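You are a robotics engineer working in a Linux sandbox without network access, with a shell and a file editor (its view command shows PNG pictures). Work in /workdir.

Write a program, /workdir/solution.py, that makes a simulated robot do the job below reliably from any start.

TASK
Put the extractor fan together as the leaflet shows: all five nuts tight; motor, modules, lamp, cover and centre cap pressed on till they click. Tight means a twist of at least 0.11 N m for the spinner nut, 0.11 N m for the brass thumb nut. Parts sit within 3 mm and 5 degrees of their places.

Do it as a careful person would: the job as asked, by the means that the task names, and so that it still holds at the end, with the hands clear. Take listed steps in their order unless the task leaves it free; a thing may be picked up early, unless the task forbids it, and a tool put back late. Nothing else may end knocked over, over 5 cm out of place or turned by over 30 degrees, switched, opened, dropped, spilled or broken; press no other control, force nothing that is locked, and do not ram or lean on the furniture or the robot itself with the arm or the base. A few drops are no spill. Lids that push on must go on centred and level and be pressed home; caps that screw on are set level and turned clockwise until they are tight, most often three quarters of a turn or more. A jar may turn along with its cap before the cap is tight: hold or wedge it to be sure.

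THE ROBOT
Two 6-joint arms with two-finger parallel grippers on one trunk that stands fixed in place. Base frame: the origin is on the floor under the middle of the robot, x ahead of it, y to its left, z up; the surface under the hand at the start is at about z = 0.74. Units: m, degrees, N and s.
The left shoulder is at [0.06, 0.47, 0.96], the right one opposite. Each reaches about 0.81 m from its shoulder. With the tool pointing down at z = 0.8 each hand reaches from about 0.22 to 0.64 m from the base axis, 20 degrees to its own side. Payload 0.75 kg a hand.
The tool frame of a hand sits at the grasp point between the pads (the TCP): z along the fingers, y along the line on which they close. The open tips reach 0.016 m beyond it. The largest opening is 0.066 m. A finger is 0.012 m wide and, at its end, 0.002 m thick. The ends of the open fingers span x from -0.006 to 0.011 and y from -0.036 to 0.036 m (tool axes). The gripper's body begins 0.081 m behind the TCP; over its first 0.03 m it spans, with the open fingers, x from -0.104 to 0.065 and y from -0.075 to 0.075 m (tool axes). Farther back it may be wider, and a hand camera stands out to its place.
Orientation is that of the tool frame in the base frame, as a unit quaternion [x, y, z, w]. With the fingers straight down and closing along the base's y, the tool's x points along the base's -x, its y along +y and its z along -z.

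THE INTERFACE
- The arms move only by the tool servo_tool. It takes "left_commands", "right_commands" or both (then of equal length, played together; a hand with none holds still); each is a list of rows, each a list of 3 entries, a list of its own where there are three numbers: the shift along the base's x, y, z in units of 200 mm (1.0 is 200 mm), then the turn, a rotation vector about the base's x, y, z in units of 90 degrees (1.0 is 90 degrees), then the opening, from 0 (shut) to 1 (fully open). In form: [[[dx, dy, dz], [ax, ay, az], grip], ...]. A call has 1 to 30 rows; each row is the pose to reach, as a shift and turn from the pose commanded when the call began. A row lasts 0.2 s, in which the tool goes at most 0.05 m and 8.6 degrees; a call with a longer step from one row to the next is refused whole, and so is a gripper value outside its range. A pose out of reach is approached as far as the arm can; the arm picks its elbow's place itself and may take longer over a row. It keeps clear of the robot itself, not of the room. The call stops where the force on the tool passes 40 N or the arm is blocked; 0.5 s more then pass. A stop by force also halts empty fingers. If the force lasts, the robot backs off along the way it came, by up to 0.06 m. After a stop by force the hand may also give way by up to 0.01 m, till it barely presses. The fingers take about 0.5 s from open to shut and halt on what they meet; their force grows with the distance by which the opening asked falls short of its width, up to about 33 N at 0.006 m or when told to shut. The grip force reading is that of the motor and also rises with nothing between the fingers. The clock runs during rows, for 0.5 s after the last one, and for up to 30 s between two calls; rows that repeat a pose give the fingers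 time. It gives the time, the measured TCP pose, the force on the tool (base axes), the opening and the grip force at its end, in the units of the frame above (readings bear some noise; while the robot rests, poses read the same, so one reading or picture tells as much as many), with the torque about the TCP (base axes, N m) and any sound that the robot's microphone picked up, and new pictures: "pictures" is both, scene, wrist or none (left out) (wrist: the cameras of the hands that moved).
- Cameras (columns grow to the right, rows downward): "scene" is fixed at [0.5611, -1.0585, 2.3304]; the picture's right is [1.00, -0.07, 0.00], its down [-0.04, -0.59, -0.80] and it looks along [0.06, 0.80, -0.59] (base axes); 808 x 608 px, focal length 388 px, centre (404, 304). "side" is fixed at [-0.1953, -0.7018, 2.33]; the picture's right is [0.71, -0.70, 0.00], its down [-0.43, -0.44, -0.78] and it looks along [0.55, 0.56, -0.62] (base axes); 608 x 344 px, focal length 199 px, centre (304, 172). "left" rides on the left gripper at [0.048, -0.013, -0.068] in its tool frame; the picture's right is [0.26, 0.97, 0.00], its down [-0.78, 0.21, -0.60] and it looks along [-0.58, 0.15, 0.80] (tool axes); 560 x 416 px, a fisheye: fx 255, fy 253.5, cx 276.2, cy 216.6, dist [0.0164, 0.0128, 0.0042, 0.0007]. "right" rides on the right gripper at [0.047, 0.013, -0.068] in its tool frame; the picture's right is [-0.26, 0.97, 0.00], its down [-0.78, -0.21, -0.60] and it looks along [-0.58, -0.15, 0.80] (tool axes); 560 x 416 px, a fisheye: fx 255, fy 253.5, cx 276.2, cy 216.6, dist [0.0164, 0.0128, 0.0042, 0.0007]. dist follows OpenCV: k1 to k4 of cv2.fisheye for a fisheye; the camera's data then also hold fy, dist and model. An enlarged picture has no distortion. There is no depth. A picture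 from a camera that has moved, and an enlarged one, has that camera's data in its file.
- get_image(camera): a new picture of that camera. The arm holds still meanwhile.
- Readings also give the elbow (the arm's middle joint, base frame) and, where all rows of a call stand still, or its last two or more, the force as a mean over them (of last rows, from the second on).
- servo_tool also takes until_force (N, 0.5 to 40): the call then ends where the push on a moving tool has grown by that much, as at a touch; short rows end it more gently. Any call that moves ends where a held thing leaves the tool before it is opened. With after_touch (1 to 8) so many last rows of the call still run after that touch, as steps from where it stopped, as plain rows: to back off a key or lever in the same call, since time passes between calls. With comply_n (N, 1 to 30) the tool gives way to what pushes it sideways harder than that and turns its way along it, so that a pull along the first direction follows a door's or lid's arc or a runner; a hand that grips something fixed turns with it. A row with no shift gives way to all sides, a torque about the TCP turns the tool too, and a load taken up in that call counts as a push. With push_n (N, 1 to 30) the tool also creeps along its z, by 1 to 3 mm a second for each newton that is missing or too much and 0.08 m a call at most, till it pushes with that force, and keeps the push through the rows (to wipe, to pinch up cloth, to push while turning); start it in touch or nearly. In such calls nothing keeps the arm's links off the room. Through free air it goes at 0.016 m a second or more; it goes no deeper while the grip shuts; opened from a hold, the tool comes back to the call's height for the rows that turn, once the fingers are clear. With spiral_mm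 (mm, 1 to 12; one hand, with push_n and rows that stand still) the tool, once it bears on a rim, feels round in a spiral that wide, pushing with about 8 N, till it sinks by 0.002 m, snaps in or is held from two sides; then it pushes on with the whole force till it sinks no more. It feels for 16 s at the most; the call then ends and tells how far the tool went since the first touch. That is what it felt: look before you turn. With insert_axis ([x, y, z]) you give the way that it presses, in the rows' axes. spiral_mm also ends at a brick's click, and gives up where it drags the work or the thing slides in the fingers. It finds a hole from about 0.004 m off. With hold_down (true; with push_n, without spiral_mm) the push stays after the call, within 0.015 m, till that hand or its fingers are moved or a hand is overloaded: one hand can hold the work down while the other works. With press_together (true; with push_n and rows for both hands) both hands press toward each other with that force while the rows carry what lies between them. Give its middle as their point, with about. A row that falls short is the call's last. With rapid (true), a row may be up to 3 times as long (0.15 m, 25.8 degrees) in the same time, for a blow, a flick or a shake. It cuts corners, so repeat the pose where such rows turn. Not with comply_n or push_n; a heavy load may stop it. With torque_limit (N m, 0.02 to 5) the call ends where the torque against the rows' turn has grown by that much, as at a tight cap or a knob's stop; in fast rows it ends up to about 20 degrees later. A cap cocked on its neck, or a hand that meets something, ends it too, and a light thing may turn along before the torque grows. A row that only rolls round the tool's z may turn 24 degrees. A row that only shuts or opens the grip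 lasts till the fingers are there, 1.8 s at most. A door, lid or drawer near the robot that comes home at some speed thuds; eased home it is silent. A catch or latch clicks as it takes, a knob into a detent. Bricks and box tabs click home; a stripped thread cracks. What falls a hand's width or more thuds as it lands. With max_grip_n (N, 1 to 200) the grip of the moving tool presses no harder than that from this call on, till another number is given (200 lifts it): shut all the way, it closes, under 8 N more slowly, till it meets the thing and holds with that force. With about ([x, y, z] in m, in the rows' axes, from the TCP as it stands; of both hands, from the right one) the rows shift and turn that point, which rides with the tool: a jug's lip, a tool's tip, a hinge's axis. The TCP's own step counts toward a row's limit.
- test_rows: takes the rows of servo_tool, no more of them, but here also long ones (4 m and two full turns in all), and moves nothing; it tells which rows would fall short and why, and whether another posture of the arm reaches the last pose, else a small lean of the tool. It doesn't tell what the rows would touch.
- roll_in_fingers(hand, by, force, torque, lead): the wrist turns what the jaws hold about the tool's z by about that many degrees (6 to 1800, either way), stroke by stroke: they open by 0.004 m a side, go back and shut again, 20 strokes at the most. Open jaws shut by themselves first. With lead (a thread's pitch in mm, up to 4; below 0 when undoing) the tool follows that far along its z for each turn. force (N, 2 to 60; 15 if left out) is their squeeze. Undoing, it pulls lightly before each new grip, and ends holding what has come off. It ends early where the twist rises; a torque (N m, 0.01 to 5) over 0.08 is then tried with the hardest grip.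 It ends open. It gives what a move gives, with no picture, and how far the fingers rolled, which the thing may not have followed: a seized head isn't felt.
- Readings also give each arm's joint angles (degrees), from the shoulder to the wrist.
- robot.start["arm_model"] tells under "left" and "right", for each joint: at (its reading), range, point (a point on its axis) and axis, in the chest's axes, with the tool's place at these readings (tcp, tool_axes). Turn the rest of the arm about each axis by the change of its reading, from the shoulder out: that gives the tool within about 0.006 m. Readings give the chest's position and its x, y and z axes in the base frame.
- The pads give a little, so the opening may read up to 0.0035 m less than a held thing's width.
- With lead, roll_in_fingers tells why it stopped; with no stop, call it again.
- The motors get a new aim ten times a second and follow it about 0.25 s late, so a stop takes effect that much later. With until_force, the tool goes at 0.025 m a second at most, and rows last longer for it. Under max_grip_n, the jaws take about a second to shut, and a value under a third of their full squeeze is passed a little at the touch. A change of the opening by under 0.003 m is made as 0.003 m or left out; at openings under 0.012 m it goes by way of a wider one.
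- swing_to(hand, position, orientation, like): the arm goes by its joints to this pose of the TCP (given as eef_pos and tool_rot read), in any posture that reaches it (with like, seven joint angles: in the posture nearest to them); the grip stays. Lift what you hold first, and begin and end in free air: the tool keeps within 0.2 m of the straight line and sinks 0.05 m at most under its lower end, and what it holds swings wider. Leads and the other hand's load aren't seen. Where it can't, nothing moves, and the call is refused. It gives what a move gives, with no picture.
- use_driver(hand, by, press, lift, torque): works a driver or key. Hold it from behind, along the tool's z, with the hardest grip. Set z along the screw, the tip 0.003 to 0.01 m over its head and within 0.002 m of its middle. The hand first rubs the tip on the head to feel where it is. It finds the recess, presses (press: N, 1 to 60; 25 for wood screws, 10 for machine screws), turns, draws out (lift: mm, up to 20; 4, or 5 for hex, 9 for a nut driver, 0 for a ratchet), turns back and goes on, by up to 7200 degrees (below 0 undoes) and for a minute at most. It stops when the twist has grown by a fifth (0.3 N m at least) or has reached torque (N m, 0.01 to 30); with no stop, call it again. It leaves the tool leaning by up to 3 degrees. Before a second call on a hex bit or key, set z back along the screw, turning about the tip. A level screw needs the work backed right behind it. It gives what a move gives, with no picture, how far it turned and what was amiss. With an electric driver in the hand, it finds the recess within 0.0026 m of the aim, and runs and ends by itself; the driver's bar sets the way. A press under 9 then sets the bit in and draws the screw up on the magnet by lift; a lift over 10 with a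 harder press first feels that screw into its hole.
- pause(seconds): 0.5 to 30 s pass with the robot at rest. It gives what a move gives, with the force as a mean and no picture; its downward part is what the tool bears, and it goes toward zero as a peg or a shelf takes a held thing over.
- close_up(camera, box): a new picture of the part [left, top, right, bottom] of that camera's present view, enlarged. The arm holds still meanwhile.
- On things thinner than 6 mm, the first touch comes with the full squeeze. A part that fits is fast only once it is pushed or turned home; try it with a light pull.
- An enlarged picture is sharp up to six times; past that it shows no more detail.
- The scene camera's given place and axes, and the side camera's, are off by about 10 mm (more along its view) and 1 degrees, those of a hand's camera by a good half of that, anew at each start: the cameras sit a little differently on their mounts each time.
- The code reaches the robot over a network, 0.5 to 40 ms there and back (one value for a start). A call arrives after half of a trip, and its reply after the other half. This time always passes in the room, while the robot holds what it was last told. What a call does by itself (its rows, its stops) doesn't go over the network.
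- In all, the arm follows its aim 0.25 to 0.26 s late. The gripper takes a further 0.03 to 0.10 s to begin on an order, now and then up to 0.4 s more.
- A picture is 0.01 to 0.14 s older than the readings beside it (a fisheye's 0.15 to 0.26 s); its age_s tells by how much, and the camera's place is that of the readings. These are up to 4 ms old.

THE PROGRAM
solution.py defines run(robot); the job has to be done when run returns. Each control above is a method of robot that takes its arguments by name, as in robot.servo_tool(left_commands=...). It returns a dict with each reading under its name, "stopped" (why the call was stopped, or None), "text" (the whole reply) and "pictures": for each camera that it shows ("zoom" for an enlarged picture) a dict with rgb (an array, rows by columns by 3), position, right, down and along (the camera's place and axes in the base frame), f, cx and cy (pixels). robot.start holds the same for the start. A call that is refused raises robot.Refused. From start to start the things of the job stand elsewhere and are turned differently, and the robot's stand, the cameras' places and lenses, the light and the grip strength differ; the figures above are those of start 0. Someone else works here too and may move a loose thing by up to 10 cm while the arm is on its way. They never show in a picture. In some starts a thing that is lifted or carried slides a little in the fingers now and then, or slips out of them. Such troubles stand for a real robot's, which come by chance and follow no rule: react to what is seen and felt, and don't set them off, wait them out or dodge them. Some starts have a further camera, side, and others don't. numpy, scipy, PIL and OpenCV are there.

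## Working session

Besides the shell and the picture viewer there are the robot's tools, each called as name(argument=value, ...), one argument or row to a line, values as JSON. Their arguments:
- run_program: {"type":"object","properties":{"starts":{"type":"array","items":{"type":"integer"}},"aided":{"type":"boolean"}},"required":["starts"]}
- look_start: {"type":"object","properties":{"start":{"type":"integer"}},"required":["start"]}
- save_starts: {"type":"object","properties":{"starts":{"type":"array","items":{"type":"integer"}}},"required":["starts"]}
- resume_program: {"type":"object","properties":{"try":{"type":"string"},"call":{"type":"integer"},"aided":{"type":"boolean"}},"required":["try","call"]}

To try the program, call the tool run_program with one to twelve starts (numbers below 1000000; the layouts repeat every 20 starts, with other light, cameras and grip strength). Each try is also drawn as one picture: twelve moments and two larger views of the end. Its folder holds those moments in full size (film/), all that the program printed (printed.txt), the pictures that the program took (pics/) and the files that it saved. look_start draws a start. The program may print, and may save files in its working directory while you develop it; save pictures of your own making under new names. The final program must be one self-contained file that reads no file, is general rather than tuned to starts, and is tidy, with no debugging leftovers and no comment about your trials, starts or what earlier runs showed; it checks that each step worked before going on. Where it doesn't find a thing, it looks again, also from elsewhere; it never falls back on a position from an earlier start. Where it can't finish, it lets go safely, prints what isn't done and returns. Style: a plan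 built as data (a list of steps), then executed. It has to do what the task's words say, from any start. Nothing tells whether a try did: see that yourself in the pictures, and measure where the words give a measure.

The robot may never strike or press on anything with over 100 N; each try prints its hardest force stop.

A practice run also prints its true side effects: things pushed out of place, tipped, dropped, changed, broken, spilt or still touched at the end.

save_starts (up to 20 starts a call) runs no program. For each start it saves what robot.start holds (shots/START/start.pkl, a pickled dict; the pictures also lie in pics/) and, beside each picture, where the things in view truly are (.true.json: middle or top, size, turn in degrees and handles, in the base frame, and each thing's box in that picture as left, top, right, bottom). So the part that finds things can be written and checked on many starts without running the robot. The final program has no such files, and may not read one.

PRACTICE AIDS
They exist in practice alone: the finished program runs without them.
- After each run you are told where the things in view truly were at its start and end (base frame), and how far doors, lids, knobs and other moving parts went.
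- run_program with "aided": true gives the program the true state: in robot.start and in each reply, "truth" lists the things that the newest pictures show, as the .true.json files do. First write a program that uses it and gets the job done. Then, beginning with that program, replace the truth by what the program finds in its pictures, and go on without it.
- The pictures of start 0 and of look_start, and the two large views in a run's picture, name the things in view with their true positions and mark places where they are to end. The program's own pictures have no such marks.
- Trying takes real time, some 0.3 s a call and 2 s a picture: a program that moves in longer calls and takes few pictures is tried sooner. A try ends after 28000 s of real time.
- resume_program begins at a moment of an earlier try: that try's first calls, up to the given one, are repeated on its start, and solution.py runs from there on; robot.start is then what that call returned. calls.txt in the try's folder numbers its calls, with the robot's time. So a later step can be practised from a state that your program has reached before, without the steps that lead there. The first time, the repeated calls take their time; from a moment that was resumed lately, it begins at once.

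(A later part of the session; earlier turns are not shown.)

run_program(
  starts=[52,56,57,58,45,46,53,47,43,44,50,54],
)

```text
start 52: the program ran to its end; ended at 1381 s after 876 calls; force stops 0; side effects: none; picture: runs/054_start52/film.png
truly, at the start (base frame, m): fan housing middle [0.437, -0.012, 0.779], turned -113.0 degrees; impeller middle [0.359, 0.343, 0.761], turned 157.0 degrees; fan grille middle [0.573, 0.365, 0.761], turned -28.0 degrees; fan motor middle [0.36, 0.23, 0.78], turned 15.0 degrees; spinner nut middle [0.311, 0.179, 0.758], turned -71.0 degrees; timer module middle [0.484, -0.198, 0.764], turned -59.0 degrees; humidity sensor middle [0.531, -0.255, 0.764], turned 33.0 degrees; terminal cover middle [0.329, -0.303, 0.767], turned 170.0 degrees; brass thumb nut middle [0.528, 0.158, 0.755], turned 149.0 degrees; brass thumb nut middle [0.391, 0.435, 0.755], turned 78.0 degrees; brass thumb nut middle [0.568, -0.211, 0.755], turned 63.0 degrees; brass thumb nut middle [0.383, -0.208, 0.755], turned -2.0 degrees; brass centre cap middle [0.387, -0.46, 0.752], turned 82.0 degrees; fan parts board middle [0.426, 0.297, 0.744], turned -96.0 degrees; fan fittings board middle [0.428, -0.318, 0.744], turned -93.0 degrees; fan leaflet middle [0.757, -0.025, 0.873], turned -95.0 degrees
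truly, at the end (base frame, m): fan housing middle [0.314, -0.017, 0.779], turned -92.0 degrees; impeller middle [0.315, 0.014, 0.789], turned 109.0 degrees; fan grille middle [0.316, 0.012, 0.816], turned -92.0 degrees; fan motor middle [0.315, 0.013, 0.778], turned -6.0 degrees; spinner nut middle [0.315, 0.013, 0.81], turned -5.0 degrees; timer module middle [0.353, -0.095, 0.765], turned -93.0 degrees; humidity sensor middle [0.303, -0.093, 0.765], turned 88.0 degrees; pilot lamp middle [0.253, -0.09, 0.762], turned -170.0 degrees; terminal cover middle [0.331, -0.094, 0.768], turned 88.0 degrees; brass thumb nut middle [0.376, 0.068, 0.815], turned 116.0 degrees; brass thumb nut middle [0.26, 0.073, 0.815], turned 77.0 degrees; brass thumb nut middle [0.371, -0.047, 0.815], turned 82.0 degrees; brass thumb nut middle [0.255, -0.042, 0.815], turned -140.0 degrees; brass centre cap middle [0.316, 0.012, 0.83], turned -171.0 degrees; fan fittings board middle [0.428, -0.318, 0.744], turned -93.0 degrees; fan parts board middle [0.426, 0.297, 0.744], turned -96.0 degrees
terminal cover: the terminal cover did not go in; trying again
terminal cover: the terminal cover is not in its place; trying again
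END 1380.6

start 56: the program ran to its end; ended at 1892 s after 1227 calls; force stops 0; side effects: none; picture: runs/054_start56/film.png
truly, at the start (base frame, m): fan housing middle [0.399, 0.012, 0.779], turned -5.0 degrees; impeller middle [0.325, 0.331, 0.761], turned 70.0 degrees; fan grille middle [0.53, 0.5, 0.761], turned 25.0 degrees; fan motor middle [0.467, 0.313, 0.78], turned 165.0 degrees; spinner nut middle [0.533, 0.272, 0.758], turned -61.0 degrees; timer module middle [0.49, -0.292, 0.764], turned 169.0 degrees; humidity sensor middle [0.479, -0.121, 0.751], turned -125.0 degrees; pilot lamp middle [0.535, -0.227, 0.761], turned -126.0 degrees; terminal cover middle [0.321, -0.412, 0.767], turned -129.0 degrees; brass thumb nut middle [0.442, 0.207, 0.746], turned 32.0 degrees; brass thumb nut middle [0.412, 0.434, 0.755], turned -27.0 degrees; brass thumb nut middle [0.415, -0.346, 0.755], turned -53.0 degrees; brass thumb nut middle [0.529, -0.34, 0.755], turned 29.0 degrees; brass centre cap middle [0.352, -0.31, 0.756], turned -89.0 degrees; fan fittings board middle [0.389, -0.282, 0.744], turned -89.0 degrees; fan parts board middle [0.383, 0.397, 0.744], turned -88.0 degrees
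truly, at the end (base frame, m): fan housing middle [0.284, -0.022, 0.779], turned -106.0 degrees; impeller middle [0.294, 0.006, 0.789], turned -1.0 degrees; fan grille middle [0.291, 0.007, 0.816], turned -29.0 degrees; fan motor middle [0.292, 0.007, 0.778], turned 87.0 degrees; spinner nut middle [0.292, 0.007, 0.81], turned -118.0 degrees; pilot lamp middle [0.208, -0.08, 0.762], turned -112.0 degrees; terminal cover middle [0.283, -0.101, 0.768], turned -105.0 degrees; brass thumb nut middle [0.221, -0.034, 0.815], turned -14.0 degrees; brass thumb nut middle [0.252, 0.078, 0.815], turned -108.0 degrees; brass thumb nut middle [0.332, -0.065, 0.815], turned 35.0 degrees; brass thumb nut middle [0.364, 0.047, 0.815], turned -177.0 degrees; brass centre cap middle [0.291, 0.007, 0.83], turned -61.0 degrees; fan parts board middle [0.383, 0.397, 0.744], turned -88.0 degrees; fan fittings board middle [0.389, -0.282, 0.744], turned -89.0 degrees
motor: the left hand stopped: stopped in row 7 (left hand): the held thing left the tool; the commanded pose is now the measured one; trying again
thumb nut: the thumb nut slid over the thread, so it is the wrong way up; trying again
thumb nut: the thumb nut slid over the thread, so it is the wrong way up; trying again
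thumb nut: the thumb nut slid over the thread, so it is the wrong way up; trying again
thumb nut: the left hand stopped: stopped in row 5 (left hand): the held thing left the tool; the commanded pose is now the measured one; trying again
thumb nut: the thumb nut slid over the thread, so it is the wrong way up; trying again
thumb nut: the thumb nut could not be taken; trying again
END 1891.7

start 57: the program ran to its end; ended at 1257 s after 831 calls; force stops 0; side effects: none; picture: runs/054_start57/film.png
truly, at the start (base frame, m): fan housing middle [0.413, 0.119, 0.779], turned -101.0 degrees; impeller middle [0.326, 0.523, 0.761], turned -122.0 degrees; fan grille middle [0.499, 0.464, 0.761], turned -68.0 degrees; fan motor middle [0.274, 0.333, 0.78], turned -47.0 degrees; spinner nut middle [0.343, 0.32, 0.758], turned -60.0 degrees; timer module middle [0.292, -0.108, 0.764], turned 18.0 degrees; humidity sensor middle [0.327, -0.208, 0.764], turned 121.0 degrees; pilot lamp middle [0.502, -0.148, 0.761], turned 149.0 degrees; terminal cover middle [0.408, -0.355, 0.767], turned 61.0 degrees; brass thumb nut middle [0.387, 0.356, 0.755], turned -9.0 degrees; brass thumb nut middle [0.482, 0.341, 0.755], turned -130.0 degrees; brass thumb nut middle [0.416, -0.076, 0.75], turned 36.0 degrees; brass centre cap middle [0.36, -0.141, 0.756], turned -149.0 degrees; fan parts board middle [0.362, 0.423, 0.744], turned -93.0 degrees; fan fittings board middle [0.373, -0.222, 0.744], turned -88.0 degrees; fan leaflet middle [0.709, 0.127, 0.873], turned -78.0 degrees
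truly, at the end (base frame, m): fan housing middle [0.343, 0.071, 0.779], turned -135.0 degrees; impeller middle [0.363, 0.092, 0.789], turned 171.0 degrees; fan grille middle [0.365, 0.091, 0.816], turned -135.0 degrees; fan motor middle [0.365, 0.092, 0.778], turned -61.0 degrees; spinner nut middle [0.365, 0.092, 0.81], turned 39.0 degrees; pilot lamp middle [0.249, 0.058, 0.762], turned -151.0 degrees; terminal cover middle [0.304, 0.003, 0.768], turned 45.0 degrees; brass thumb nut middle [0.283, 0.092, 0.815], turned -58.0 degrees; brass thumb nut middle [0.365, 0.174, 0.815], turned -141.0 degrees; brass thumb nut middle [0.447, 0.092, 0.815], turned -116.0 degrees; brass thumb nut middle [0.364, 0.01, 0.815], turned 103.0 degrees; brass centre cap middle [0.365, 0.091, 0.83], turned 91.0 degrees; fan parts board middle [0.362, 0.423, 0.744], turned -93.0 degrees; fan fittings board middle [0.373, -0.222, 0.744], turned -88.0 degrees
thumb nut: the left hand stopped: out of reach; trying again
thumb nut: the left hand stopped: out of reach; trying again
thumb nut: the left hand stopped: out of reach; trying again
END 1257.2

start 58: the program ran to its end; ended at 1392 s after 897 calls; force stops 0; side effects: none; picture: runs/054_start58/film.png
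truly, at the start (base frame, m): fan housing middle [0.427, 0.021, 0.779], turned 159.0 degrees; impeller middle [0.419, 0.207, 0.758], turned -80.0 degrees; fan grille middle [0.506, 0.419, 0.761], turned 77.0 degrees; fan motor middle [0.561, 0.21, 0.776], turned -170.0 degrees; spinner nut middle [0.299, 0.491, 0.758], turned 51.0 degrees; timer module middle [0.387, -0.185, 0.764], turned 158.0 degrees; humidity sensor middle [0.353, -0.309, 0.764], turned -125.0 degrees; pilot lamp middle [0.467, -0.418, 0.761], turned 102.0 degrees; terminal cover middle [0.504, -0.294, 0.767], turned -56.0 degrees; brass thumb nut middle [0.329, 0.259, 0.755], turned 20.0 degrees; brass thumb nut middle [0.365, 0.431, 0.755], turned -136.0 degrees; brass thumb nut middle [0.593, -0.188, 0.75], turned -98.0 degrees; brass thumb nut middle [0.401, -0.281, 0.755], turned 23.0 degrees; brass centre cap middle [0.353, -0.41, 0.756], turned -129.0 degrees; fan fittings board middle [0.425, -0.29, 0.744], turned -91.0 degrees; fan parts board middle [0.424, 0.36, 0.744], turned -90.0 degrees
truly, at the end (base frame, m): fan housing middle [0.302, 0.013, 0.779], turned -140.0 degrees; impeller middle [0.324, 0.032, 0.789], turned -145.0 degrees; fan grille middle [0.327, 0.032, 0.816], turned 64.0 degrees; fan motor middle [0.325, 0.033, 0.778], turned 30.0 degrees; spinner nut middle [0.325, 0.033, 0.81], turned 89.0 degrees; timer module middle [0.271, -0.068, 0.765], turned -140.0 degrees; humidity sensor middle [0.239, -0.029, 0.765], turned -140.0 degrees; pilot lamp middle [0.207, 0.009, 0.762], turned 144.0 degrees; terminal cover middle [0.257, -0.051, 0.768], turned -140.0 degrees; brass thumb nut middle [0.407, 0.026, 0.815], turned 5.0 degrees; brass thumb nut middle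 [0.332, 0.115, 0.815], turned -165.0 degrees; brass thumb nut middle [0.593, -0.188, 0.75], turned -98.0 degrees; brass thumb nut middle [0.401, -0.281, 0.755], turned 23.0 degrees; brass centre cap middle [0.353, -0.41, 0.756], turned -129.0 degrees; fan parts board middle [0.424, 0.36, 0.744], turned -90.0 degrees; fan fittings board middle [0.425, -0.29, 0.744], turned -91.0 degrees
motor: the left hand stopped: stopped in row 6 (left hand): the held thing left the tool; the commanded pose is now the measured one; trying again
thumb nut: the thumb nut was not there to be gripped again; trying again
thumb nut: the thumb nut is not in its place; trying again
thumb nut: the left hand stopped: stopped in row 4 (left hand): the held thing left the tool; the commanded pose is now the measured one; trying again
thumb nut: the thumb nut was not there to be gripped again; trying again
thumb nut: the thumb nut is not in its place; trying again
thumb nut: the left hand stopped: stopped in row 23 (left hand): the held thing left the tool; the commanded pose is now the measured one; trying again
thumb nut: the left hand stopped: stopped in row 16 (left hand): the held thing left the tool; the commanded pose is now the measured one; trying again
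ABORT
END 1391.5

start 45: the program ran to its end; ended at 1176 s after 789 calls; force stops 0; side effects: none; picture: runs/054_start45/film.png
truly, at the start (base frame, m): fan housing middle [0.432, -0.011, 0.779], turned -93.0 degrees; impeller middle [0.338, 0.331, 0.761], turned 51.0 degrees; fan grille middle [0.556, 0.401, 0.761], turned 148.0 degrees; fan motor middle [0.306, 0.229, 0.78], turned -139.0 degrees; spinner nut middle [0.422, 0.291, 0.758], turned 99.0 degrees; timer module middle [0.529, -0.403, 0.764], turned 12.0 degrees; humidity sensor middle [0.492, -0.199, 0.764], turned 152.0 degrees; pilot lamp middle [0.373, -0.413, 0.761], turned -166.0 degrees; terminal cover middle [0.427, -0.447, 0.767], turned -175.0 degrees; brass thumb nut middle [0.324, 0.448, 0.755], turned 148.0 degrees; brass thumb nut middle [0.416, 0.184, 0.755], turned 120.0 degrees; brass thumb nut middle [0.429, -0.207, 0.755], turned -93.0 degrees; brass thumb nut middle [0.531, -0.291, 0.755], turned -37.0 degrees; brass centre cap middle [0.316, -0.427, 0.756], turned 107.0 degrees; fan parts board middle [0.416, 0.317, 0.744], turned -97.0 degrees; fan fittings board middle [0.417, -0.329, 0.744], turned -92.0 degrees
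truly, at the end (base frame, m): fan housing middle [0.322, -0.027, 0.779], turned -91.0 degrees; impeller middle [0.324, 0.004, 0.789], turned 14.0 degrees; fan grille middle [0.323, 0.003, 0.816], turned 89.0 degrees; fan motor middle [0.323, 0.003, 0.778], turned -170.0 degrees; spinner nut middle [0.323, 0.003, 0.81], turned 171.0 degrees; timer module middle [0.364, -0.103, 0.765], turned 89.0 degrees; humidity sensor middle [0.314, -0.102, 0.765], turned 179.0 degrees; pilot lamp middle [0.264, -0.102, 0.762], turned -108.0 degrees; terminal cover middle [0.342, -0.103, 0.768], turned -90.0 degrees; brass thumb nut middle [0.265, 0.062, 0.815], turned 106.0 degrees; brass thumb nut middle [0.381, 0.061, 0.815], turned 105.0 degrees; brass thumb nut middle [0.38, -0.055, 0.815], turned -110.0 degrees; brass thumb nut middle [0.264, -0.054, 0.815], turned 20.0 degrees; brass centre cap middle [0.323, 0.003, 0.83], turned 151.0 degrees; fan fittings board middle [0.417, -0.329, 0.744], turned -92.0 degrees; fan parts board middle [0.416, 0.317, 0.744], turned -97.0 degrees
END 1175.5

start 46: the program ran to its end; ended at 1245 s after 792 calls; force stops 0; side effects: none; picture: runs/054_start46/film.png
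truly, at the start (base frame, m): fan housing middle [0.441, -0.007, 0.779], turned -56.0 degrees; impeller middle [0.351, 0.366, 0.761], turned -97.0 degrees; fan grille middle [0.497, 0.341, 0.761], turned -97.0 degrees; fan motor middle [0.305, 0.214, 0.78], turned 40.0 degrees; spinner nut middle [0.48, 0.448, 0.749], turned 143.0 degrees; timer module middle [0.335, -0.288, 0.764], turned 149.0 degrees; humidity sensor middle [0.365, -0.491, 0.751], turned -2.0 degrees; pilot lamp middle [0.434, -0.174, 0.752], turned 10.0 degrees; terminal cover middle [0.513, -0.357, 0.767], turned -43.0 degrees; brass thumb nut middle [0.41, 0.242, 0.755], turned -1.0 degrees; brass thumb nut middle [0.374, 0.25, 0.755], turned -10.0 degrees; brass thumb nut middle [0.366, -0.386, 0.755], turned -27.0 degrees; brass thumb nut middle [0.389, -0.277, 0.755], turned 86.0 degrees; brass centre cap middle [0.4, -0.33, 0.756], turned 74.0 degrees; fan fittings board middle [0.418, -0.327, 0.744], turned -90.0 degrees; fan parts board middle [0.424, 0.304, 0.744], turned -97.0 degrees
truly, at the end (base frame, m): fan housing middle [0.308, -0.002, 0.779], turned -101.0 degrees; impeller middle [0.312, 0.028, 0.789], turned -156.0 degrees; fan grille middle [0.313, 0.028, 0.816], turned -101.0 degrees; fan motor middle [0.313, 0.028, 0.778], turned 15.0 degrees; spinner nut middle [0.313, 0.028, 0.81], turned 134.0 degrees; timer module middle [0.335, -0.084, 0.765], turned -101.0 degrees; pilot lamp middle [0.237, -0.065, 0.762], turned 30.0 degrees; terminal cover middle [0.313, -0.08, 0.768], turned 80.0 degrees; brass thumb nut middle [0.267, 0.096, 0.815], turned 34.0 degrees; brass thumb nut middle [0.381, 0.074, 0.815], turned -32.0 degrees; brass thumb nut middle [0.36,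 -0.04, 0.815], turned 7.0 degrees; brass thumb nut middle [0.246, -0.018, 0.815], turned 163.0 degrees; brass centre cap middle [0.313, 0.028, 0.83], turned 109.0 degrees; fan fittings board middle [0.418, -0.327, 0.744], turned -90.0 degrees; fan parts board middle [0.424, 0.304, 0.744], turned -97.0 degrees
END 1244.6

start 53: the program ran to its end; ended at 1206 s after 795 calls; force stops 0; side effects: none; picture: runs/054_start53/film.png
truly, at the start (base frame, m): fan housing middle [0.442, -0.018, 0.779], turned -104.0 degrees; impeller middle [0.337, 0.275, 0.761], turned -96.0 degrees; fan grille middle [0.548, 0.353, 0.761], turned 103.0 degrees; fan motor middle [0.322, 0.176, 0.78], turned -171.0 degrees; spinner nut middle [0.408, 0.359, 0.758], turned -70.0 degrees; timer module middle [0.304, -0.348, 0.764], turned 28.0 degrees; humidity sensor middle [0.551, -0.202, 0.764], turned 101.0 degrees; pilot lamp middle [0.482, -0.294, 0.761], turned -129.0 degrees; terminal cover middle [0.564, -0.343, 0.767], turned -125.0 degrees; brass thumb nut middle [0.546, 0.237, 0.755], turned 92.0 degrees; brass thumb nut middle [0.467, 0.176, 0.755], turned -84.0 degrees; brass thumb nut middle [0.315, -0.43, 0.755], turned -100.0 degrees; brass thumb nut middle [0.386, -0.289, 0.755], turned 46.0 degrees; brass centre cap middle [0.535, -0.436, 0.756], turned -19.0 degrees; fan fittings board middle [0.419, -0.333, 0.744], turned -87.0 degrees; fan parts board middle [0.438, 0.279, 0.744], turned -89.0 degrees
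truly, at the end (base frame, m): fan housing middle [0.327, -0.012, 0.779], turned -109.0 degrees; impeller middle [0.336, 0.015, 0.789], turned -134.0 degrees; fan grille middle [0.337, 0.015, 0.816], turned 70.0 degrees; fan motor middle [0.337, 0.016, 0.778], turned 126.0 degrees; spinner nut middle [0.337, 0.016, 0.81], turned 17.0 degrees; humidity sensor middle [0.294, -0.081, 0.765], turned 160.0 degrees; pilot lamp middle [0.247, -0.065, 0.762], turned -96.0 degrees; terminal cover middle [0.321, -0.09, 0.768], turned -109.0 degrees; brass thumb nut middle [0.302, 0.09, 0.815], turned 60.0 degrees; brass thumb nut middle [0.411, 0.052, 0.815], turned -115.0 degrees; brass thumb nut middle [0.263, -0.019, 0.815], turned 150.0 degrees; brass thumb nut middle [0.372, -0.058, 0.815], turned 56.0 degrees; brass centre cap middle [0.337, 0.015, 0.83], turned 37.0 degrees; fan fittings board middle [0.419, -0.333, 0.744], turned -87.0 degrees; fan parts board middle [0.438, 0.279, 0.744], turned -89.0 degrees
END 1205.7

start 47: the program ran to its end; ended at 1203 s after 810 calls; force stops 0; side effects: none; picture: runs/054_start47/film.png
truly, at the start (base frame, m): fan housing middle [0.412, -0.016, 0.779], turned 144.0 degrees; impeller middle [0.353, 0.45, 0.761], turned 97.0 degrees; fan grille middle [0.548, 0.349, 0.761], turned 15.0 degrees; fan motor middle [0.31, 0.234, 0.78], turned -123.0 degrees; spinner nut middle [0.46, 0.238, 0.758], turned -3.0 degrees; timer module middle [0.581, -0.293, 0.764], turned 145.0 degrees; humidity sensor middle [0.404, -0.239, 0.764], turned 10.0 degrees; pilot lamp middle [0.457, -0.302, 0.761], turned 95.0 degrees; terminal cover middle [0.381, -0.386, 0.767], turned 161.0 degrees; brass thumb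 nut middle [0.32, 0.33, 0.755], turned -26.0 degrees; brass thumb nut middle [0.425, 0.355, 0.755], turned 65.0 degrees; brass thumb nut middle [0.446, -0.377, 0.755], turned -68.0 degrees; brass thumb nut middle [0.456, -0.464, 0.75], turned 70.0 degrees; brass centre cap middle [0.56, -0.199, 0.756], turned -95.0 degrees; fan fittings board middle [0.429, -0.315, 0.744], turned -98.0 degrees
truly, at the end (base frame, m): fan housing middle [0.333, -0.013, 0.779], turned -93.0 degrees; impeller middle [0.335, 0.018, 0.789], turned 39.0 degrees; fan grille middle [0.336, 0.017, 0.816], turned -3.0 degrees; fan motor middle [0.335, 0.017, 0.778], turned -141.0 degrees; spinner nut middle [0.335, 0.017, 0.81], turned 61.0 degrees; timer module middle [0.371, -0.091, 0.765], turned 87.0 degrees; humidity sensor middle [0.321, -0.088, 0.765], turned -3.0 degrees; pilot lamp middle [0.271, -0.086, 0.762], turned 117.0 degrees; terminal cover middle [0.349, -0.09, 0.768], turned -93.0 degrees; brass thumb nut middle [0.396, 0.072, 0.815], turned -53.0 degrees; brass thumb nut middle [0.28, 0.078, 0.815], turned 23.0 degrees; brass thumb nut middle [0.274, -0.038, 0.815], turned 137.0 degrees; brass thumb nut middle [0.39, -0.044, 0.815], turned -157.0 degrees; brass centre cap middle [0.336, 0.017, 0.83], turned -68.0 degrees; fan parts board middle [0.429, 0.337, 0.744], turned -100.0 degrees; fan fittings board middle [0.429, -0.315, 0.744], turned -98.0 degrees
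END 1203.3

start 43: the program ran to its end; ended at 1252 s after 789 calls; force stops 0; side effects: none; picture: runs/054_start43/film.png
truly, at the start (base frame, m): fan housing middle [0.438, 0.001, 0.779], turned -74.0 degrees; impeller middle [0.442, 0.325, 0.761], turned 171.0 degrees; fan grille middle [0.578, 0.401, 0.761], turned -95.0 degrees; fan motor middle [0.338, 0.214, 0.78], turned 11.0 degrees; spinner nut middle [0.402, 0.452, 0.758], turned -137.0 degrees; timer module middle [0.468, -0.283, 0.764], turned 107.0 degrees; humidity sensor middle [0.304, -0.212, 0.764], turned 122.0 degrees; pilot lamp middle [0.289, -0.25, 0.761], turned 166.0 degrees; terminal cover middle [0.525, -0.46, 0.765], turned -129.0 degrees; brass thumb nut middle [0.322, 0.45, 0.755], turned 132.0 degrees; brass thumb nut middle [0.525, 0.213, 0.755], turned 90.0 degrees; brass thumb nut middle [0.554, -0.379, 0.755], turned -132.0 degrees; brass thumb nut middle [0.581, -0.218, 0.755], turned 108.0 degrees; brass centre cap middle [0.338, -0.357, 0.756], turned 31.0 degrees; fan parts board middle [0.447, 0.324, 0.744], turned -89.0 degrees; fan fittings board middle [0.438, -0.315, 0.744], turned -86.0 degrees
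truly, at the end (base frame, m): fan housing middle [0.328, -0.011, 0.779], turned -86.0 degrees; impeller middle [0.325, 0.02, 0.789], turned 132.0 degrees; fan grille middle [0.325, 0.018, 0.816], turned -176.0 degrees; fan motor middle [0.325, 0.019, 0.778], turned -1.0 degrees; spinner nut middle [0.325, 0.019, 0.81], turned -89.0 degrees; timer module middle [0.375, -0.083, 0.765], turned 94.0 degrees; humidity sensor middle [0.325, -0.087, 0.765], turned -175.0 degrees; pilot lamp middle [0.276, -0.091, 0.762], turned -175.0 degrees; terminal cover middle [0.353, -0.085, 0.768], turned -86.0 degrees; brass thumb nut middle [0.263, 0.073, 0.815], turned -150.0 degrees; brass thumb nut middle [0.379, 0.081, 0.815], turned 62.0 degrees; brass thumb nut middle [0.272, -0.043, 0.815], turned 120.0 degrees; brass thumb nut middle [0.388, -0.034, 0.815], turned 116.0 degrees; brass centre cap middle [0.325, 0.018, 0.83], turned 67.0 degrees; fan parts board middle [0.447, 0.324, 0.744], turned -89.0 degrees; fan fittings board middle [0.438, -0.315, 0.744], turned -86.0 degrees
thumb nut: the thumb nut slid over the thread, so it is the wrong way up; trying again
END 1252.0

start 44: the program ran to its end; ended at 1429 s after 922 calls; force stops 0; side effects: none; picture: runs/054_start44/film.png
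truly, at the start (base frame, m): fan housing middle [0.441, 0.122, 0.779], turned -15.0 degrees; impeller middle [0.363, 0.561, 0.761], turned 69.0 degrees; fan grille middle [0.575, 0.505, 0.76], turned 179.0 degrees; fan motor middle [0.466, 0.332, 0.78], turned -166.0 degrees; spinner nut middle [0.276, 0.319, 0.753], turned -1.0 degrees; timer module middle [0.346, -0.305, 0.762], turned -137.0 degrees; humidity sensor middle [0.286, -0.291, 0.764], turned -178.0 degrees; pilot lamp middle [0.566, -0.101, 0.761], turned 33.0 degrees; terminal cover middle [0.509, -0.307, 0.764], turned 69.0 degrees; brass thumb nut middle [0.352, 0.442, 0.755], turned -75.0 degrees; brass thumb nut middle [0.389, 0.361, 0.755], turned 131.0 degrees; brass thumb nut middle [0.329, -0.172, 0.755], turned -175.0 degrees; brass thumb nut middle [0.59, -0.179, 0.746], turned -167.0 degrees; brass centre cap middle [0.474, -0.17, 0.756], turned 35.0 degrees; fan fittings board middle [0.419, -0.159, 0.744], turned -87.0 degrees; fan parts board middle [0.413, 0.464, 0.744], turned -90.0 degrees
truly, at the end (base frame, m): fan housing middle [0.377, 0.13, 0.779], turned -68.0 degrees; impeller middle [0.366, 0.156, 0.789], turned -98.0 degrees; fan grille middle [0.365, 0.157, 0.816], turned 112.0 degrees; fan motor middle [0.366, 0.157, 0.778], turned 65.0 degrees; spinner nut middle [0.366, 0.157, 0.81], turned -18.0 degrees; pilot lamp middle [0.352, 0.037, 0.762], turned 45.0 degrees; terminal cover middle [0.424, 0.067, 0.768], turned 113.0 degrees; brass thumb nut middle [0.334, 0.082, 0.815], turned -129.0 degrees; brass thumb nut middle [0.29, 0.189, 0.815], turned -100.0 degrees; brass thumb nut middle [0.398, 0.233, 0.815], turned 31.0 degrees; brass thumb nut middle [0.441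, 0.125, 0.815], turned 125.0 degrees; brass centre cap middle [0.365, 0.157, 0.83], turned -69.0 degrees; fan parts board middle [0.413, 0.464, 0.744], turned -90.0 degrees; fan fittings board middle [0.419, -0.159, 0.744], turned -87.0 degrees
END 1428.9

start 50: the program ran to its end; ended at 1499 s after 948 calls; force stops 0; side effects: none; picture: runs/054_start50/film.png
truly, at the start (base frame, m): fan housing middle [0.408, -0.056, 0.779], turned 174.0 degrees; impeller middle [0.383, 0.359, 0.761], turned -58.0 degrees; fan grille middle [0.547, 0.291, 0.761], turned -77.0 degrees; fan motor middle [0.371, 0.147, 0.78], turned -87.0 degrees; spinner nut middle [0.302, 0.098, 0.749], turned -97.0 degrees; timer module middle [0.328, -0.527, 0.751], turned -55.0 degrees; humidity sensor middle [0.39, -0.333, 0.764], turned 90.0 degrees; pilot lamp middle [0.514, -0.436, 0.761], turned 94.0 degrees; terminal cover middle [0.561, -0.373, 0.767], turned 105.0 degrees; brass thumb nut middle [0.332, 0.223, 0.755], turned -20.0 degrees; brass thumb nut middle [0.422, 0.237, 0.755], turned 131.0 degrees; brass thumb nut middle [0.468, -0.406, 0.755], turned -10.0 degrees; brass thumb nut middle [0.431, -0.391, 0.755], turned -89.0 degrees; brass centre cap middle [0.374, -0.235, 0.756], turned 146.0 degrees; fan fittings board middle [0.407, -0.369, 0.744], turned -90.0 degrees; fan parts board middle [0.423, 0.256, 0.744], turned -94.0 degrees
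truly, at the end (base frame, m): fan housing middle [0.311, -0.011, 0.779], turned -103.0 degrees; impeller middle [0.316, 0.017, 0.789], turned -115.0 degrees; fan grille middle [0.317, 0.017, 0.816], turned -103.0 degrees; fan motor middle [0.317, 0.018, 0.778], turned -117.0 degrees; spinner nut middle [0.317, 0.018, 0.81], turned -130.0 degrees; timer module middle [0.335, -0.095, 0.765], turned -103.0 degrees; humidity sensor middle [0.286, -0.084, 0.765], turned 78.0 degrees; pilot lamp middle [0.238, -0.073, 0.762], turned 140.0 degrees; terminal cover middle [0.314, -0.09, 0.768], turned -102.0 degrees; brass thumb nut middle [0.386, 0.062, 0.815], turned -45.0 degrees; brass thumb nut middle [0.273, 0.087, 0.815], turned 13.0 degrees; brass thumb nut middle [0.361, -0.051, 0.815], turned 28.0 degrees; brass thumb nut middle [0.248, -0.026, 0.815], turned 54.0 degrees; brass centre cap middle [0.317, 0.017, 0.83], turned 177.0 degrees; fan fittings board middle [0.407, -0.369, 0.744], turned -90.0 degrees; fan parts board middle [0.423, 0.255, 0.744], turned -94.0 degrees
thumb nut: the thumb nut slid over the thread, so it is the wrong way up; trying again
thumb nut: the thumb nut slid over the thread, so it is the wrong way up; trying again
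thumb nut: the thumb nut slid over the thread, so it is the wrong way up; trying again
END 1498.7

start 54: the program ran to its end; ended at 11581 s after 8041 calls; force stops 0; side effects: none; picture: runs/054_start54/film.png
truly, at the start (base frame, m): fan housing middle [0.476, -0.044, 0.779], turned 87.0 degrees; impeller middle [0.317, 0.353, 0.761], turned -48.0 degrees; fan grille middle [0.576, 0.358, 0.76], turned -6.0 degrees; fan motor middle [0.441, 0.246, 0.78], turned -104.0 degrees; spinner nut middle [0.589, 0.194, 0.758], turned 172.0 degrees; timer module middle [0.518, -0.49, 0.751], turned -63.0 degrees; humidity sensor middle [0.39, -0.212, 0.764], turned -174.0 degrees; pilot lamp middle [0.426, -0.166, 0.747], turned -179.0 degrees; terminal cover middle [0.587, -0.364, 0.766], turned 103.0 degrees; brass thumb nut middle [0.41, 0.183, 0.755], turned -161.0 degrees; brass thumb nut middle [0.339, 0.224, 0.755], turned -114.0 degrees; brass thumb nut middle [0.325, -0.432, 0.755], turned -173.0 degrees; brass thumb nut middle [0.507, -0.274, 0.755], turned 47.0 degrees; brass centre cap middle [0.441, -0.358, 0.756], turned -64.0 degrees; fan fittings board middle [0.428, -0.323, 0.744], turned -90.0 degrees; fan parts board middle [0.424, 0.273, 0.744], turned -79.0 degrees
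truly, at the end (base frame, m): fan housing middle [0.368, -0.002, 0.779], turned -171.0 degrees; impeller middle [0.396, 0.003, 0.789], turned 177.0 degrees; fan grille middle [0.576, 0.358, 0.76], turned -6.0 degrees; fan motor middle [0.398, 0.003, 0.778], turned 130.0 degrees; spinner nut middle [0.398, 0.003, 0.81], turned -144.0 degrees; timer module middle [0.518, -0.49, 0.751], turned -63.0 degrees; humidity sensor middle [0.339, -0.224, 0.766], turned 177.0 degrees; pilot lamp middle [0.36, -0.232, 0.756], turned -151.0 degrees; terminal cover middle [0.587, -0.364, 0.766], turned 104.0 degrees; brass thumb nut middle [0.41, 0.183, 0.755], turned -161.0 degrees; brass thumb nut middle [0.339, 0.224, 0.755], turned -114.0 degrees; brass thumb nut middle [0.325, -0.434, 0.755], turned -173.0 degrees; brass thumb nut middle [0.506, -0.275, 0.755], turned 48.0 degrees; brass centre cap middle [0.441, -0.359, 0.756], turned -63.0 degrees; fan fittings board middle [0.428, -0.324, 0.744], turned -90.0 degrees; fan parts board middle [0.424, 0.273, 0.744], turned -79.0 degrees
lamp: the right hand stopped: stopped in row 5 (right hand): the held thing left the tool; the commanded pose is now the measured one; trying again
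lamp: the lamp could not be taken; trying again
lamp: the lamp could not be taken; trying again
lamp: the lamp could not be taken; trying again
lamp: the lamp could not be taken; trying again
lamp: the lamp could not be taken; trying again
lamp: the lamp could not be taken; trying again
lamp: the lamp could not be taken; trying again
ABORT
END 11581.1
```

```bash
cd /workdir; for r in 43 50 56; do echo == $r; grep -B12 -A3 "slid over" runs/054_start$r/log.txt | cut -c1-170 | head -64; done
```

```text
== 43
 370  580   hold left pitch 0 lean 0 w 20.0  0.1s
 372  582   loose thumb nut 0.67 (other way 0.37) [324.6 452.4 749.7] L0 h-0 moved [-0.4 -0.6 -0.2]
 372  582   hold left pitch 0 lean 0 w 20.0  0.1s
 376  587    settle True [ 0.3  0.  -0.9] F 7.5 n 3
 377  589   grab miss [ 0.2  0.  -0.7] w 18.7
 379  593   housing 0.55 [1.2 0.9 0.1] [-0.   0.   0.5]
 379  593   held 0.72 [ 0.3  0.  21.1] L0.6 slid [-0.5  0.   0.4] [0.1 0.6 0. ] w 18.7
 383  598    settle True [-0.2  0.3 -1.7] F 3.9 n 3
 387  601    descend [-0.5  3.1 -9.3] F 10.6/9.5 n 4
 388  618    spiral ['the left tool went since the first touch: [-0.0003, 0.0003, -0.0094]']
 389  619   inserted [-2.1  0.2  0.6] L1 h-0
 395  629    descend [ 0.8 -1.   1.4] F 11.4/10.2 n 4
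 397  632 ## thumb nut: the thumb nut slid over the thread, so it is the wrong way up; trying again
 399  634   hold left pitch 144 lean 36 w 20.0 relay [445. 386. 759.] L90 h126 1.0s
 401  638   loose thumb nut 0.60 (other way 0.34) [329.9 141.3 740.5] L1 h16 moved [5.8 0.2 0.2]
 401  638   hold left pitch 0 lean 0 w 20.0  0.1s
== 50
 445  690   hold left pitch 0 lean 0 w 20.0  0.1s
 447  694   loose thumb nut 0.59 (other way 0.33) [416.  227.6 748.9] L0 h-0 moved [-0.4  0.6  0.6]
 447  694   hold left pitch 0 lean 0 w 20.0  0.2s
 454  702    settle True [ 0.1 -0.4 -0.2] F 4.3 n 6
 455  703   grab miss [ 0.1 -0.2  0. ] w 18.4
 457  706   housing 0.51 [ 0.6  1.1 -0. ] [-0.   0.   0.6]
 457  706   held 0.67 [ 1.7 -0.1 19.9] L0.7 slid [ 0.4 -0.1 -0.1] [ 0.3  0.7 -0. ] w 18.4
 464  714    settle False [-0.5  1.2  0.7] F 2.0 n 6
 468  718    descend [-0.7  0.8 -8.8] F 11.4/11.1 n 4
 469  735    spiral ['the left tool went since the first touch: [-0.0009, 0.0014, -0.0075]']
 470  735   inserted [-0.4  1.   1.3] L0 h-0
 478  746    descend [-0.2  1.3  3.2] F 11.4/10.4 n 6
 480  748 ## thumb nut: the thumb nut slid over the thread, so it is the wrong way up; trying again
 482  751   hold left pitch 144 lean 36 w 20.0 relay [415.2 325.2 759. ] L90 h96 1.1s
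 484  755   loose thumb nut 0.76 (other way 0.42) [312.2 160.5 749.6] L0 h-0 moved [-0.1  1.8  0.3]
 484  755   hold left pitch 0 lean 0 w 20.0  0.1s
--
 491  765   grab miss [-0.6  0.9  0.3] w 19.0
 493  770   housing 0.29 [-15.8   0.2  -0. ] [ 0.  -0.  -6.1]
 493  770   held 0.67 [ 0.9 -0.1 20.4] L0.9 slid [-0.8 -0.1  0.7] [ 0.3  0.9 -0. ] w 19.0
 495  776   housing 0.33 [-26.3   0.8  -0. ] [ 0.  -0.  -6.1]
 495  776   search housing 0.64 [313.4 -12.  740.3] L0 h-102
 497  790   housing 0.58 [ 0.6  0.5 -0.2] [ 0.  -0.2  0.2]
 497  790   held 0.66 [ 1.2 -0.2 20.1] L1.0 slid [ 0.3 -0.1 -0.3] [-0.   0.1  0. ] w 19.0
 501  794    settle True [-0.3  0.1 -1.4] F 4.6 n 3
 505  798    descend [-0.8  0.5 -8.4] F 11.4/11.2 n 4
 506  815    spiral ['the left tool went since the first touch: [-0.0003, -0.0001, -0.0079]']
 507  815   inserted [-1.  -0.6  0.6] L1 h-2
 513  824    descend [0.4 0.1 4.3] F 7.2/10.2 n 4
 515  826 ## thumb nut: the thumb nut slid over the thread, so it is the wrong way up; trying again
 517  829   hold left pitch 144 lean 36 w 20.0 relay [415.2 325.2 759. ] L90 h24 1.2s
 519  833   loose thumb nut 0.77 (other way 0.43) [331.7 162.  749.2] L0 h0 moved [-0.1  2.1 -0.1]
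 519  833   hold left pitch 0 lean 0 w 20.0  0.1s
 521  837   loose thumb nut 0.59 (other way 0.33) [331.5 161.7 749.2] L0 h-0 moved [-0.2 -0.2  0. ]
 521  837   hold left pitch 0 lean 0 w 20.0  0.1s
 526  842    settle True [ 0.2 -0.2 -0.5] F 4.4 n 4
 527  844   grab miss [ 0.2 -0.1 -0.4] w 18.4
 529  849   housing 0.59 [-2.7 -1.7 -0. ] [ 0.  -0.  -0.1]
 529  849   held 0.69 [ 1.  -0.1 20.4] L0.5 slid [ 0.1 -0.1 -0. ] [-0.   0.5 -0. ] w 18.4
 533  854    settle True [ 0.2  0.2 -0.2] F 3.3 n 3
 539  860    descend [-0.9  1.3 -8.1] F 15.3/11.8 n 6
 540  876    spiral ['the left tool went since the first touch: [-0.0007, 0.0008, -0.0081]']
 541  877   inserted [-0.3  0.1  0.1] L1 h-0
 548  886    descend [ 0.3 -0.5  5. ] F 7.8/8.9 n 5
 550  889 ## thumb nut: the thumb nut slid over the thread, so it is the wrong way up; trying again
 552  891   hold left pitch 144 lean 36 w 20.0 relay [415.2 325.2 759. ] L90 h24 1.1s
 554  895   loose thumb nut 0.76 (other way 0.43) [332.2 162.  749.5] L0 h0 moved [0.2 1.6 0.2]
 554  895   hold left pitch 0 lean 0 w 20.0  0.1s
== 56
 469  746   loose thumb nut 0.66 (other way 0.36) [410.  426.  748.3] L0 h0 moved [-0.6 -0.3  0.7]
 469  746   hold left pitch 0 lean 0 w 20.0  0.1s
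 473  751    settle True [-0.1 -0.2 -1. ] F 5.7 n 3
 474  753   grab miss [-0.2 -0.1 -0.6] w 18.6
 476  757   housing 0.55 [-2.9 -4.2 -0. ] [ 0.   0.  -9.6]
 476  757   held 0.67 [ 1.3 -0.  20.6] L0.4 slid [ 0.3 -0.1 -0. ] [-0.3  0.2  0. ] w 18.6
 478  759   housing 0.53 [-0.5 -0.4 -0. ] [ 0.  -0.  -0.2]
 478  759   held 0.67 [ 1.3 -0.  20.6] L0.4 slid [ 0. -0. -0.] [-0.  0.  0.] w 18.6
 483  764    settle True [-0.1 -0.4 -0.1] F 2.7 n 4
 493  773    descend [-0.8  0.6  5. ] F 9.9/11.2 n 10
 493  773   inserted [ 1.   0.2 -5. ] L0 h0
 499  782    descend [-0.4 -0.1  0.4] F 12.4/10.3 n 4
 501  784 ## thumb nut: the thumb nut slid over the thread, so it is the wrong way up; trying again
 503  787   hold left pitch 144 lean 36 w 20.0 relay [433.3 294.8 758.9] L90 h-30 1.3s
 505  791   loose thumb nut 0.75 (other way 0.42) [277.1 179.8 740.7] L0 h0 moved [ 0.4 -0.2  0.4]
 505  791   hold left pitch 0 lean 0 w 20.0  0.1s
 507  794   loose thumb nut 0.67 (other way 0.38) [276.5 179.8 740.4] L0 h-0 moved [-0.6 -0.  -0.3]
 507  794   hold left pitch 0 lean 0 w 20.0  0.1s
 511  799    settle True [-0.5 -0.3 -0.7] F 4.6 n 3
 512  801   grab miss [-0.3 -0.6 -0.5] w 18.6
 514  805   housing 0.52 [0.8 0.3 0. ] [-0.   0.  -0.3]
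 514  805   held 0.69 [ 1.4 -0.  21.2] L1.2 slid [-0.  -0.1  0.6] [-0.6  1.   0. ] w 18.6
 518  810    settle True [ 0.   0.  -1.7] F 5.4 n 3
 526  817    descend [ 0.2 -0.7  4. ] F 5.6/11.5 n 8
 526  817   inserted [ 0.7  0.3 -4. ] L1 h-0
 532  826    descend [-0.2  0.   0.4] F 11.8/11.5 n 4
 534  828 ## thumb nut: the thumb nut slid over the thread, so it is the wrong way up; trying again
 536  830   hold left pitch 144 lean 36 w 20.0 relay [433.3 294.8 759. ] L90 h-156 1.0s
 538  835   loose thumb nut 0.74 (other way 0.43) [276.4 179.8 740.3] L0 h0 moved [-0.1 -0.2  0. ]
 538  835   hold left pitch 0 lean 0 w 20.0  0.1s
 540  839   loose thumb nut 0.70 (other way 0.39) [276.3 179.8 740.4] L0 h-0 moved [-0.1  0.1  0.1]
 540  839   hold left pitch 0 lean 0 w 20.0  0.1s
 543  842    settle True [-0.1 -1.  -1.1] F 6.5 n 2
 544  844   grab miss [ 0.1 -1.4 -0.6] w 18.5
 546  849   housing 0.51 [ 0.8 -1.7  0. ] [ 0.  -0.  -1.2]
 546  849   held 0.69 [ 0.9 -0.2 20.9] L0.6 slid [ 0.  -0.1  0.4] [ 0.4  0.5 -0. ] w 18.5
 554  857    settle True [0.  0.1 0.3] F 3.3 n 7
 563  866    descend [ 0.4 -0.9  6.4] F 4.3/9.5 n 9
 563  866   inserted [ 0.9  0.5 -6.4] L1 h0
 569  874    descend [0.2 0.2 0.3] F 10.6/9.3 n 4
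 571  876 ## thumb nut: the thumb nut slid over the thread, so it is the wrong way up; trying again
 573  879   hold left pitch 144 lean 36 w 20.0 relay [433.3 294.8 759. ] L90 h-156 1.4s
 575  883   loose thumb nut 0.76 (other way 0.42) [276.3 179.7 740.6] L0 h-0 moved [ 0.3 -0.1  0.3]
 575  883   hold left pitch 0 lean 0 w 20.0  0.1s
--
 588  901   part thumb nut [275.9 176.6 738.1] L0 h-0
 588  901   hold left pitch 0 lean 0 w 20.0  0.1s
 590  904   loose thumb nut 0.67 (other way 0.37) [275.7 177.1 740.1] L0 h0 moved [-0.1  0.6  2. ]
 590  904   hold left pitch 0 lean 0 w 20.0  0.1s
 594  909    settle True [ 0.4 -0.8 -0.5] F 3.8 n 3
 595  910   grab miss [ 0.9 -1.7  0.7] w 18.7
 598  918   housing 0.53 [ 0.1 -0.3 -0. ] [ 0.  -0.  -0.1]
 598  918   held 0.67 [-0.1 -0.1 19.4] L0.2 slid [ 0.5 -0.1  0.1] [-0.1  0.2  0. ] w 18.7
 602  923    settle True [ 0.5 -0.1 -1.9] F 4.9 n 3
 611  932    descend [-0.5 -0.5  5. ] F 6.1/12.5 n 9
 611  932   inserted [-0.5 -0.5 -5. ] L0 h0
 617  940    descend [-0.8  0.6  0.3] F 10.8/10.4 n 4
 619  942 ## thumb nut: the thumb nut slid over the thread, so it is the wrong way up; trying again
 624  953   housing 0.47 [0.6 7.  0.1] [ 0.  -0.  11.6]
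 628  958    settle True [ 0.5  1.  -0.6] F 3.3 n 3
 629  960   grab miss [ 1.3  1.6 -0.4] w 41.5
```

```bash
cd /workdir; for r in 56 58; do awk '/== 14 /,/== 15 /' runs/054_start$r/log.txt | cut -c1-170; done; awk '/== 10 /,0' runs/054_start54/log.txt | cut -c1-170 | head -90
```

```text
 428  673 == 14 put the grille on (real 1010 s, cpu 92)
 428  673   hold left pitch 0 lean 6 w 42.0  0.1s
 431  681   loose grille 0.75 (other way 0.00) [528.9 490.1 748.7] L6 h24 moved [0.5 0.4 0.3]
 431  681   hold left pitch 0 lean 6 w 42.0  0.1s
 435  686    settle True [ 0.3 -0.4 -1.1] F 5.5 n 3
 436  688   grab miss [ 0.2 -0.3 -0.9] w 40.7
 438  693   housing 0.53 [ 0.5 -0.4  0. ] [ 0.  -0.  -0.2]
 438  693   held 0.58 [ 1.9 -0.1 25.8] L0.0 slid [ 0.5 -0.1 -0.1] [ 0.  -0.  -0.6] w 40.5
 445  700    settle True [-0.3  0.5 -2.4] F 6.5 n 6
 448  703    descend [ -1.1   1.5 -14.3] F 11.6/9.5 n 3
 449  709    > servo_tool  stopped in row 3 (left hand): it sank and bears again, or is held from two sides; the commanded pose is now the measured one
 449  709    spiral ['the left tool went since the first touch: [0.0032, -0.0013, -0.005]', 'stopped in row 3 (left hand): it sank and bears again, or is held from two si
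 451  727    spiral ['the left tool went since the first touch: [-0.0008, 0.0069, -0.006]']
 464  739    descend [1.3 1.7 2.1] F 12.2/9.5 n 12
 464  739   inserted [-1.4 -1.6 -2.1] L4 h0
 467  742   housing 0.52 [ 2.7 -1.4  0. ] [-0. -0.  2.]
 467  742   seated 0.46 [ 0.6  2.1 -1.7] L3 h-1
 467  742 ## done: put the grille on
 467  742 == 15 tighten thumb nut 1 (real 1165 s, cpu 95)
 364  550 == 14 put the grille on (real 796 s, cpu 69)
 364  550   hold left pitch 0 lean 0 w 42.0  0.0s
 367  558   loose grille 0.76 (other way 0.00) [512.1 437.4 749.4] L0 h79 moved [-0.5  0.1  0.1]
 367  558   hold left pitch 0 lean 0 w 42.0  0.1s
 370  562    settle True [ 0.8  0.4 -0.2] F 5.6 n 2
 371  564   grab miss [ 0.7  0.4 -0.1] w 40.7
 373  568   housing 0.57 [1.4 1.2 0. ] [-0.   0.   0.3]
 373  568   held 0.54 [ 1.1  0.1 25.1] L0.3 slid [0.5 0.1 0. ] [-0.1 -0.3  0.6] w 40.3
 378  574    settle True [ 0.4  0.3 -1.7] F 5.4 n 4
 380  576    descend [  0.2   0.4 -14. ] F 12.5/10.7 n 2
 381  584    > servo_tool  stopped in row 3 (left hand): it sank and bears again, or is held from two sides; the commanded pose is now the measured one
 381  584    spiral ['the left tool went since the first touch: [0.0038, -0.0022, -0.0073]', 'stopped in row 3 (left hand): it sank and bears again, or is held from two s
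 388  590    descend [-3.5  2.4 -7.1] F 14.9/10.7 n 6
 389  601    > servo_tool  stopped in row 3 (left hand): it sank and bears again, or is held from two sides; the commanded pose is now the measured one
 389  601    spiral ['the left tool went since the first touch: [-0.0049, 0.0064, -0.0084]', 'stopped in row 3 (left hand): it sank and bears again, or is held from two s
 390  602   inserted [ 2.3  4.5 -1.3] L3 h3
 393  604   housing 0.56 [-1.5 -0.1  0.1] [ 0.  -0.  -0.5]
 393  604   seated 0.38 [-0.   1.1 -1.8] L3 h1
 393  604 ## done: put the grille on
 393  604 == 15 tighten thumb nut 1 (real 899 s, cpu 71)
 271  454 == 10 press the lamp in (real 711 s, cpu 65)
 271  454   hold right pitch 90 lean 0 w 14.0 relay [ 347.7 -250.4  756. ] L90 h-150 1.0s
 274  464   loose lamp 0.44 (other way 0.21) [ 422.9 -181.6  746.7] L89 h-179 moved [-1.5 -3.3  2.7]
 274  464   hold right pitch 90 lean 0 w 14.0 relay [ 347.7 -250.4  756. ] L90 h-150 1.1s
 277  468    settle False [1.1 1.  0.5] F 4.4 n 2
 278  470   grab miss [0.4 1.  0.6] w 12.9
 285  479    descend [-1.2 -0.3  2.8] F 12.0/10.7 n 5
 287  482   hold right pitch 44 lean 46 w 14.0 relay [ 361.7 -300.   749. ] L0 h-0 1.7s
 290  492   loose lamp 0.63 (other way 0.25) [ 347.7 -249.5  755.5] L90 h-151 moved [-1.1  0.7 -0.5]
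 290  492   hold right pitch 44 lean 46 w 14.0 relay [ 361.7 -300.   749. ] L0 h-0 1.7s
 291  496    > servo_tool  stopped in row 5 (right hand): the held thing left the tool; the commanded pose is now the measured one
 292  496 ## lamp: the right hand stopped: stopped in row 5 (right hand): the held thing left the tool; the commanded pose is now the measured one; trying again
 294  499   hold right pitch 52 lean 38 w 14.0 relay [ 341.7 -240.   749. ] L0 h30 1.0s
 297  509   DOUBT lamp [ 347.7 -249.5  755.5] L90 h-151
 297  509   loose lamp 0.15 (other way 0.07) [ 363.1 -243.   754.1] L84 h-150 moved [15.3  6.4 -0.2]
 299  512   scores lamp 0.00
 301  515   scores lamp 0.43
 303  518   scores lamp 0.43
 305  521   scores lamp 0.43
 307  524   scores lamp 0.43
 309  527   scores lamp 0.43
 311  529   scores lamp 0.43
 313  531   scores lamp 0.43
 315  533   scores lamp 0.43
 317  536   scores lamp 0.43
 319  538   scores lamp 0.43
 319  538   part lamp [ 363.  -242.1  755.6] L90 h-151
 319  538   hold right pitch 90 lean 0 w 24.3 relay [ 347.7 -250.4  756. ] L90 h-150 0.8s
 321  543   DOUBT lamp [ 363.  -242.1  755.6] L90 h-151
 321  543   loose lamp 0.13 (other way 0.07) [ 368.6 -252.4  756.1] L96 h-149 moved [  5.2 -10.6  -0.8]
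 323  546   scores lamp 0.00
 325  549   scores lamp 0.00
 327  552   scores lamp 0.00
 329  555   scores lamp 0.00
 331  558   scores lamp 0.00
 333  561   scores lamp 0.28
 335  563   scores lamp 0.28
 337  566   scores lamp 0.28
 339  568   scores lamp 0.28
 341  570   scores lamp 0.30
 343  573   scores lamp 0.30
 345  576   scores lamp 0.30
 347  578   scores lamp 0.31
 349  580   scores lamp 0.31
 351  583   scores lamp 0.31
 353  585   scores lamp 0.31
 355  588   scores lamp 0.31
 357  590   scores lamp 0.31
 360  596   scores lamp 0.31
 362  598   scores lamp 0.31
 364  602   scores lamp 0.31
 366  605   scores lamp 0.31
 366  605   part lamp [ 354.9 -229.1  749. ] L0 h0
 366  605   hold right pitch 0 lean 0 w 14.0  0.1s
 369  611   DOUBT lamp [ 354.9 -229.1  749. ] L0 h0
 369  611   loose lamp 0.07 (other way 0.06) [ 361.6 -239.3  746.8] L12 h3 moved [  4.2 -10.6  -2.4]
 371  614   scores lamp 0.00
 373  616   scores lamp 0.00
 375  619   scores lamp 0.23
 377  622   scores lamp 0.23
 379  625   scores lamp 0.23
 381  628   scores lamp 0.23
 383  630   scores lamp 0.23
 385  633   scores lamp 0.23
 387  636   scores lamp 0.23
 389  639   scores lamp 0.23
 391  642   scores lamp 0.23
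 393  645   scores lamp 0.23
 395  648   scores lamp 0.23
 397  650   scores lamp 0.28
 399  653   scores lamp 0.28
 401  655   scores lamp 0.28
 403  658   scores lamp 0.28
 405  662   scores lamp 0.28
 408  669   scores lamp 0.28
 410  671   scores lamp 0.28
 412  674   scores lamp 0.28
 414  676   scores lamp 0.28
 414  676   part lamp [ 361.8 -242.7  755.9] L90 h-152
 414  676   hold right pitch 52 lean 41 w 14.0 relay [ 341.7 -240.   749. ] L0 h-132 0.5s
 417  684   DOUBT lamp [ 361.8 -242.7  755.9] L90 h-152
 417  684   loose lamp 0.09 (other way 0.10) [ 362.7 -242.5  755.3] L84 h-149 moved [ 0.3 -0.2  0.7]
 419  687   scores lamp 0.00
 421  690   scores lamp 0.17
 423  694   scores lamp 0.18
 425  698   scores lamp 0.18
 427  701   scores lamp 0.18
 429  704   scores lamp 0.18
 431  706   scores lamp 0.19
 433  709   scores lamp 0.19
```

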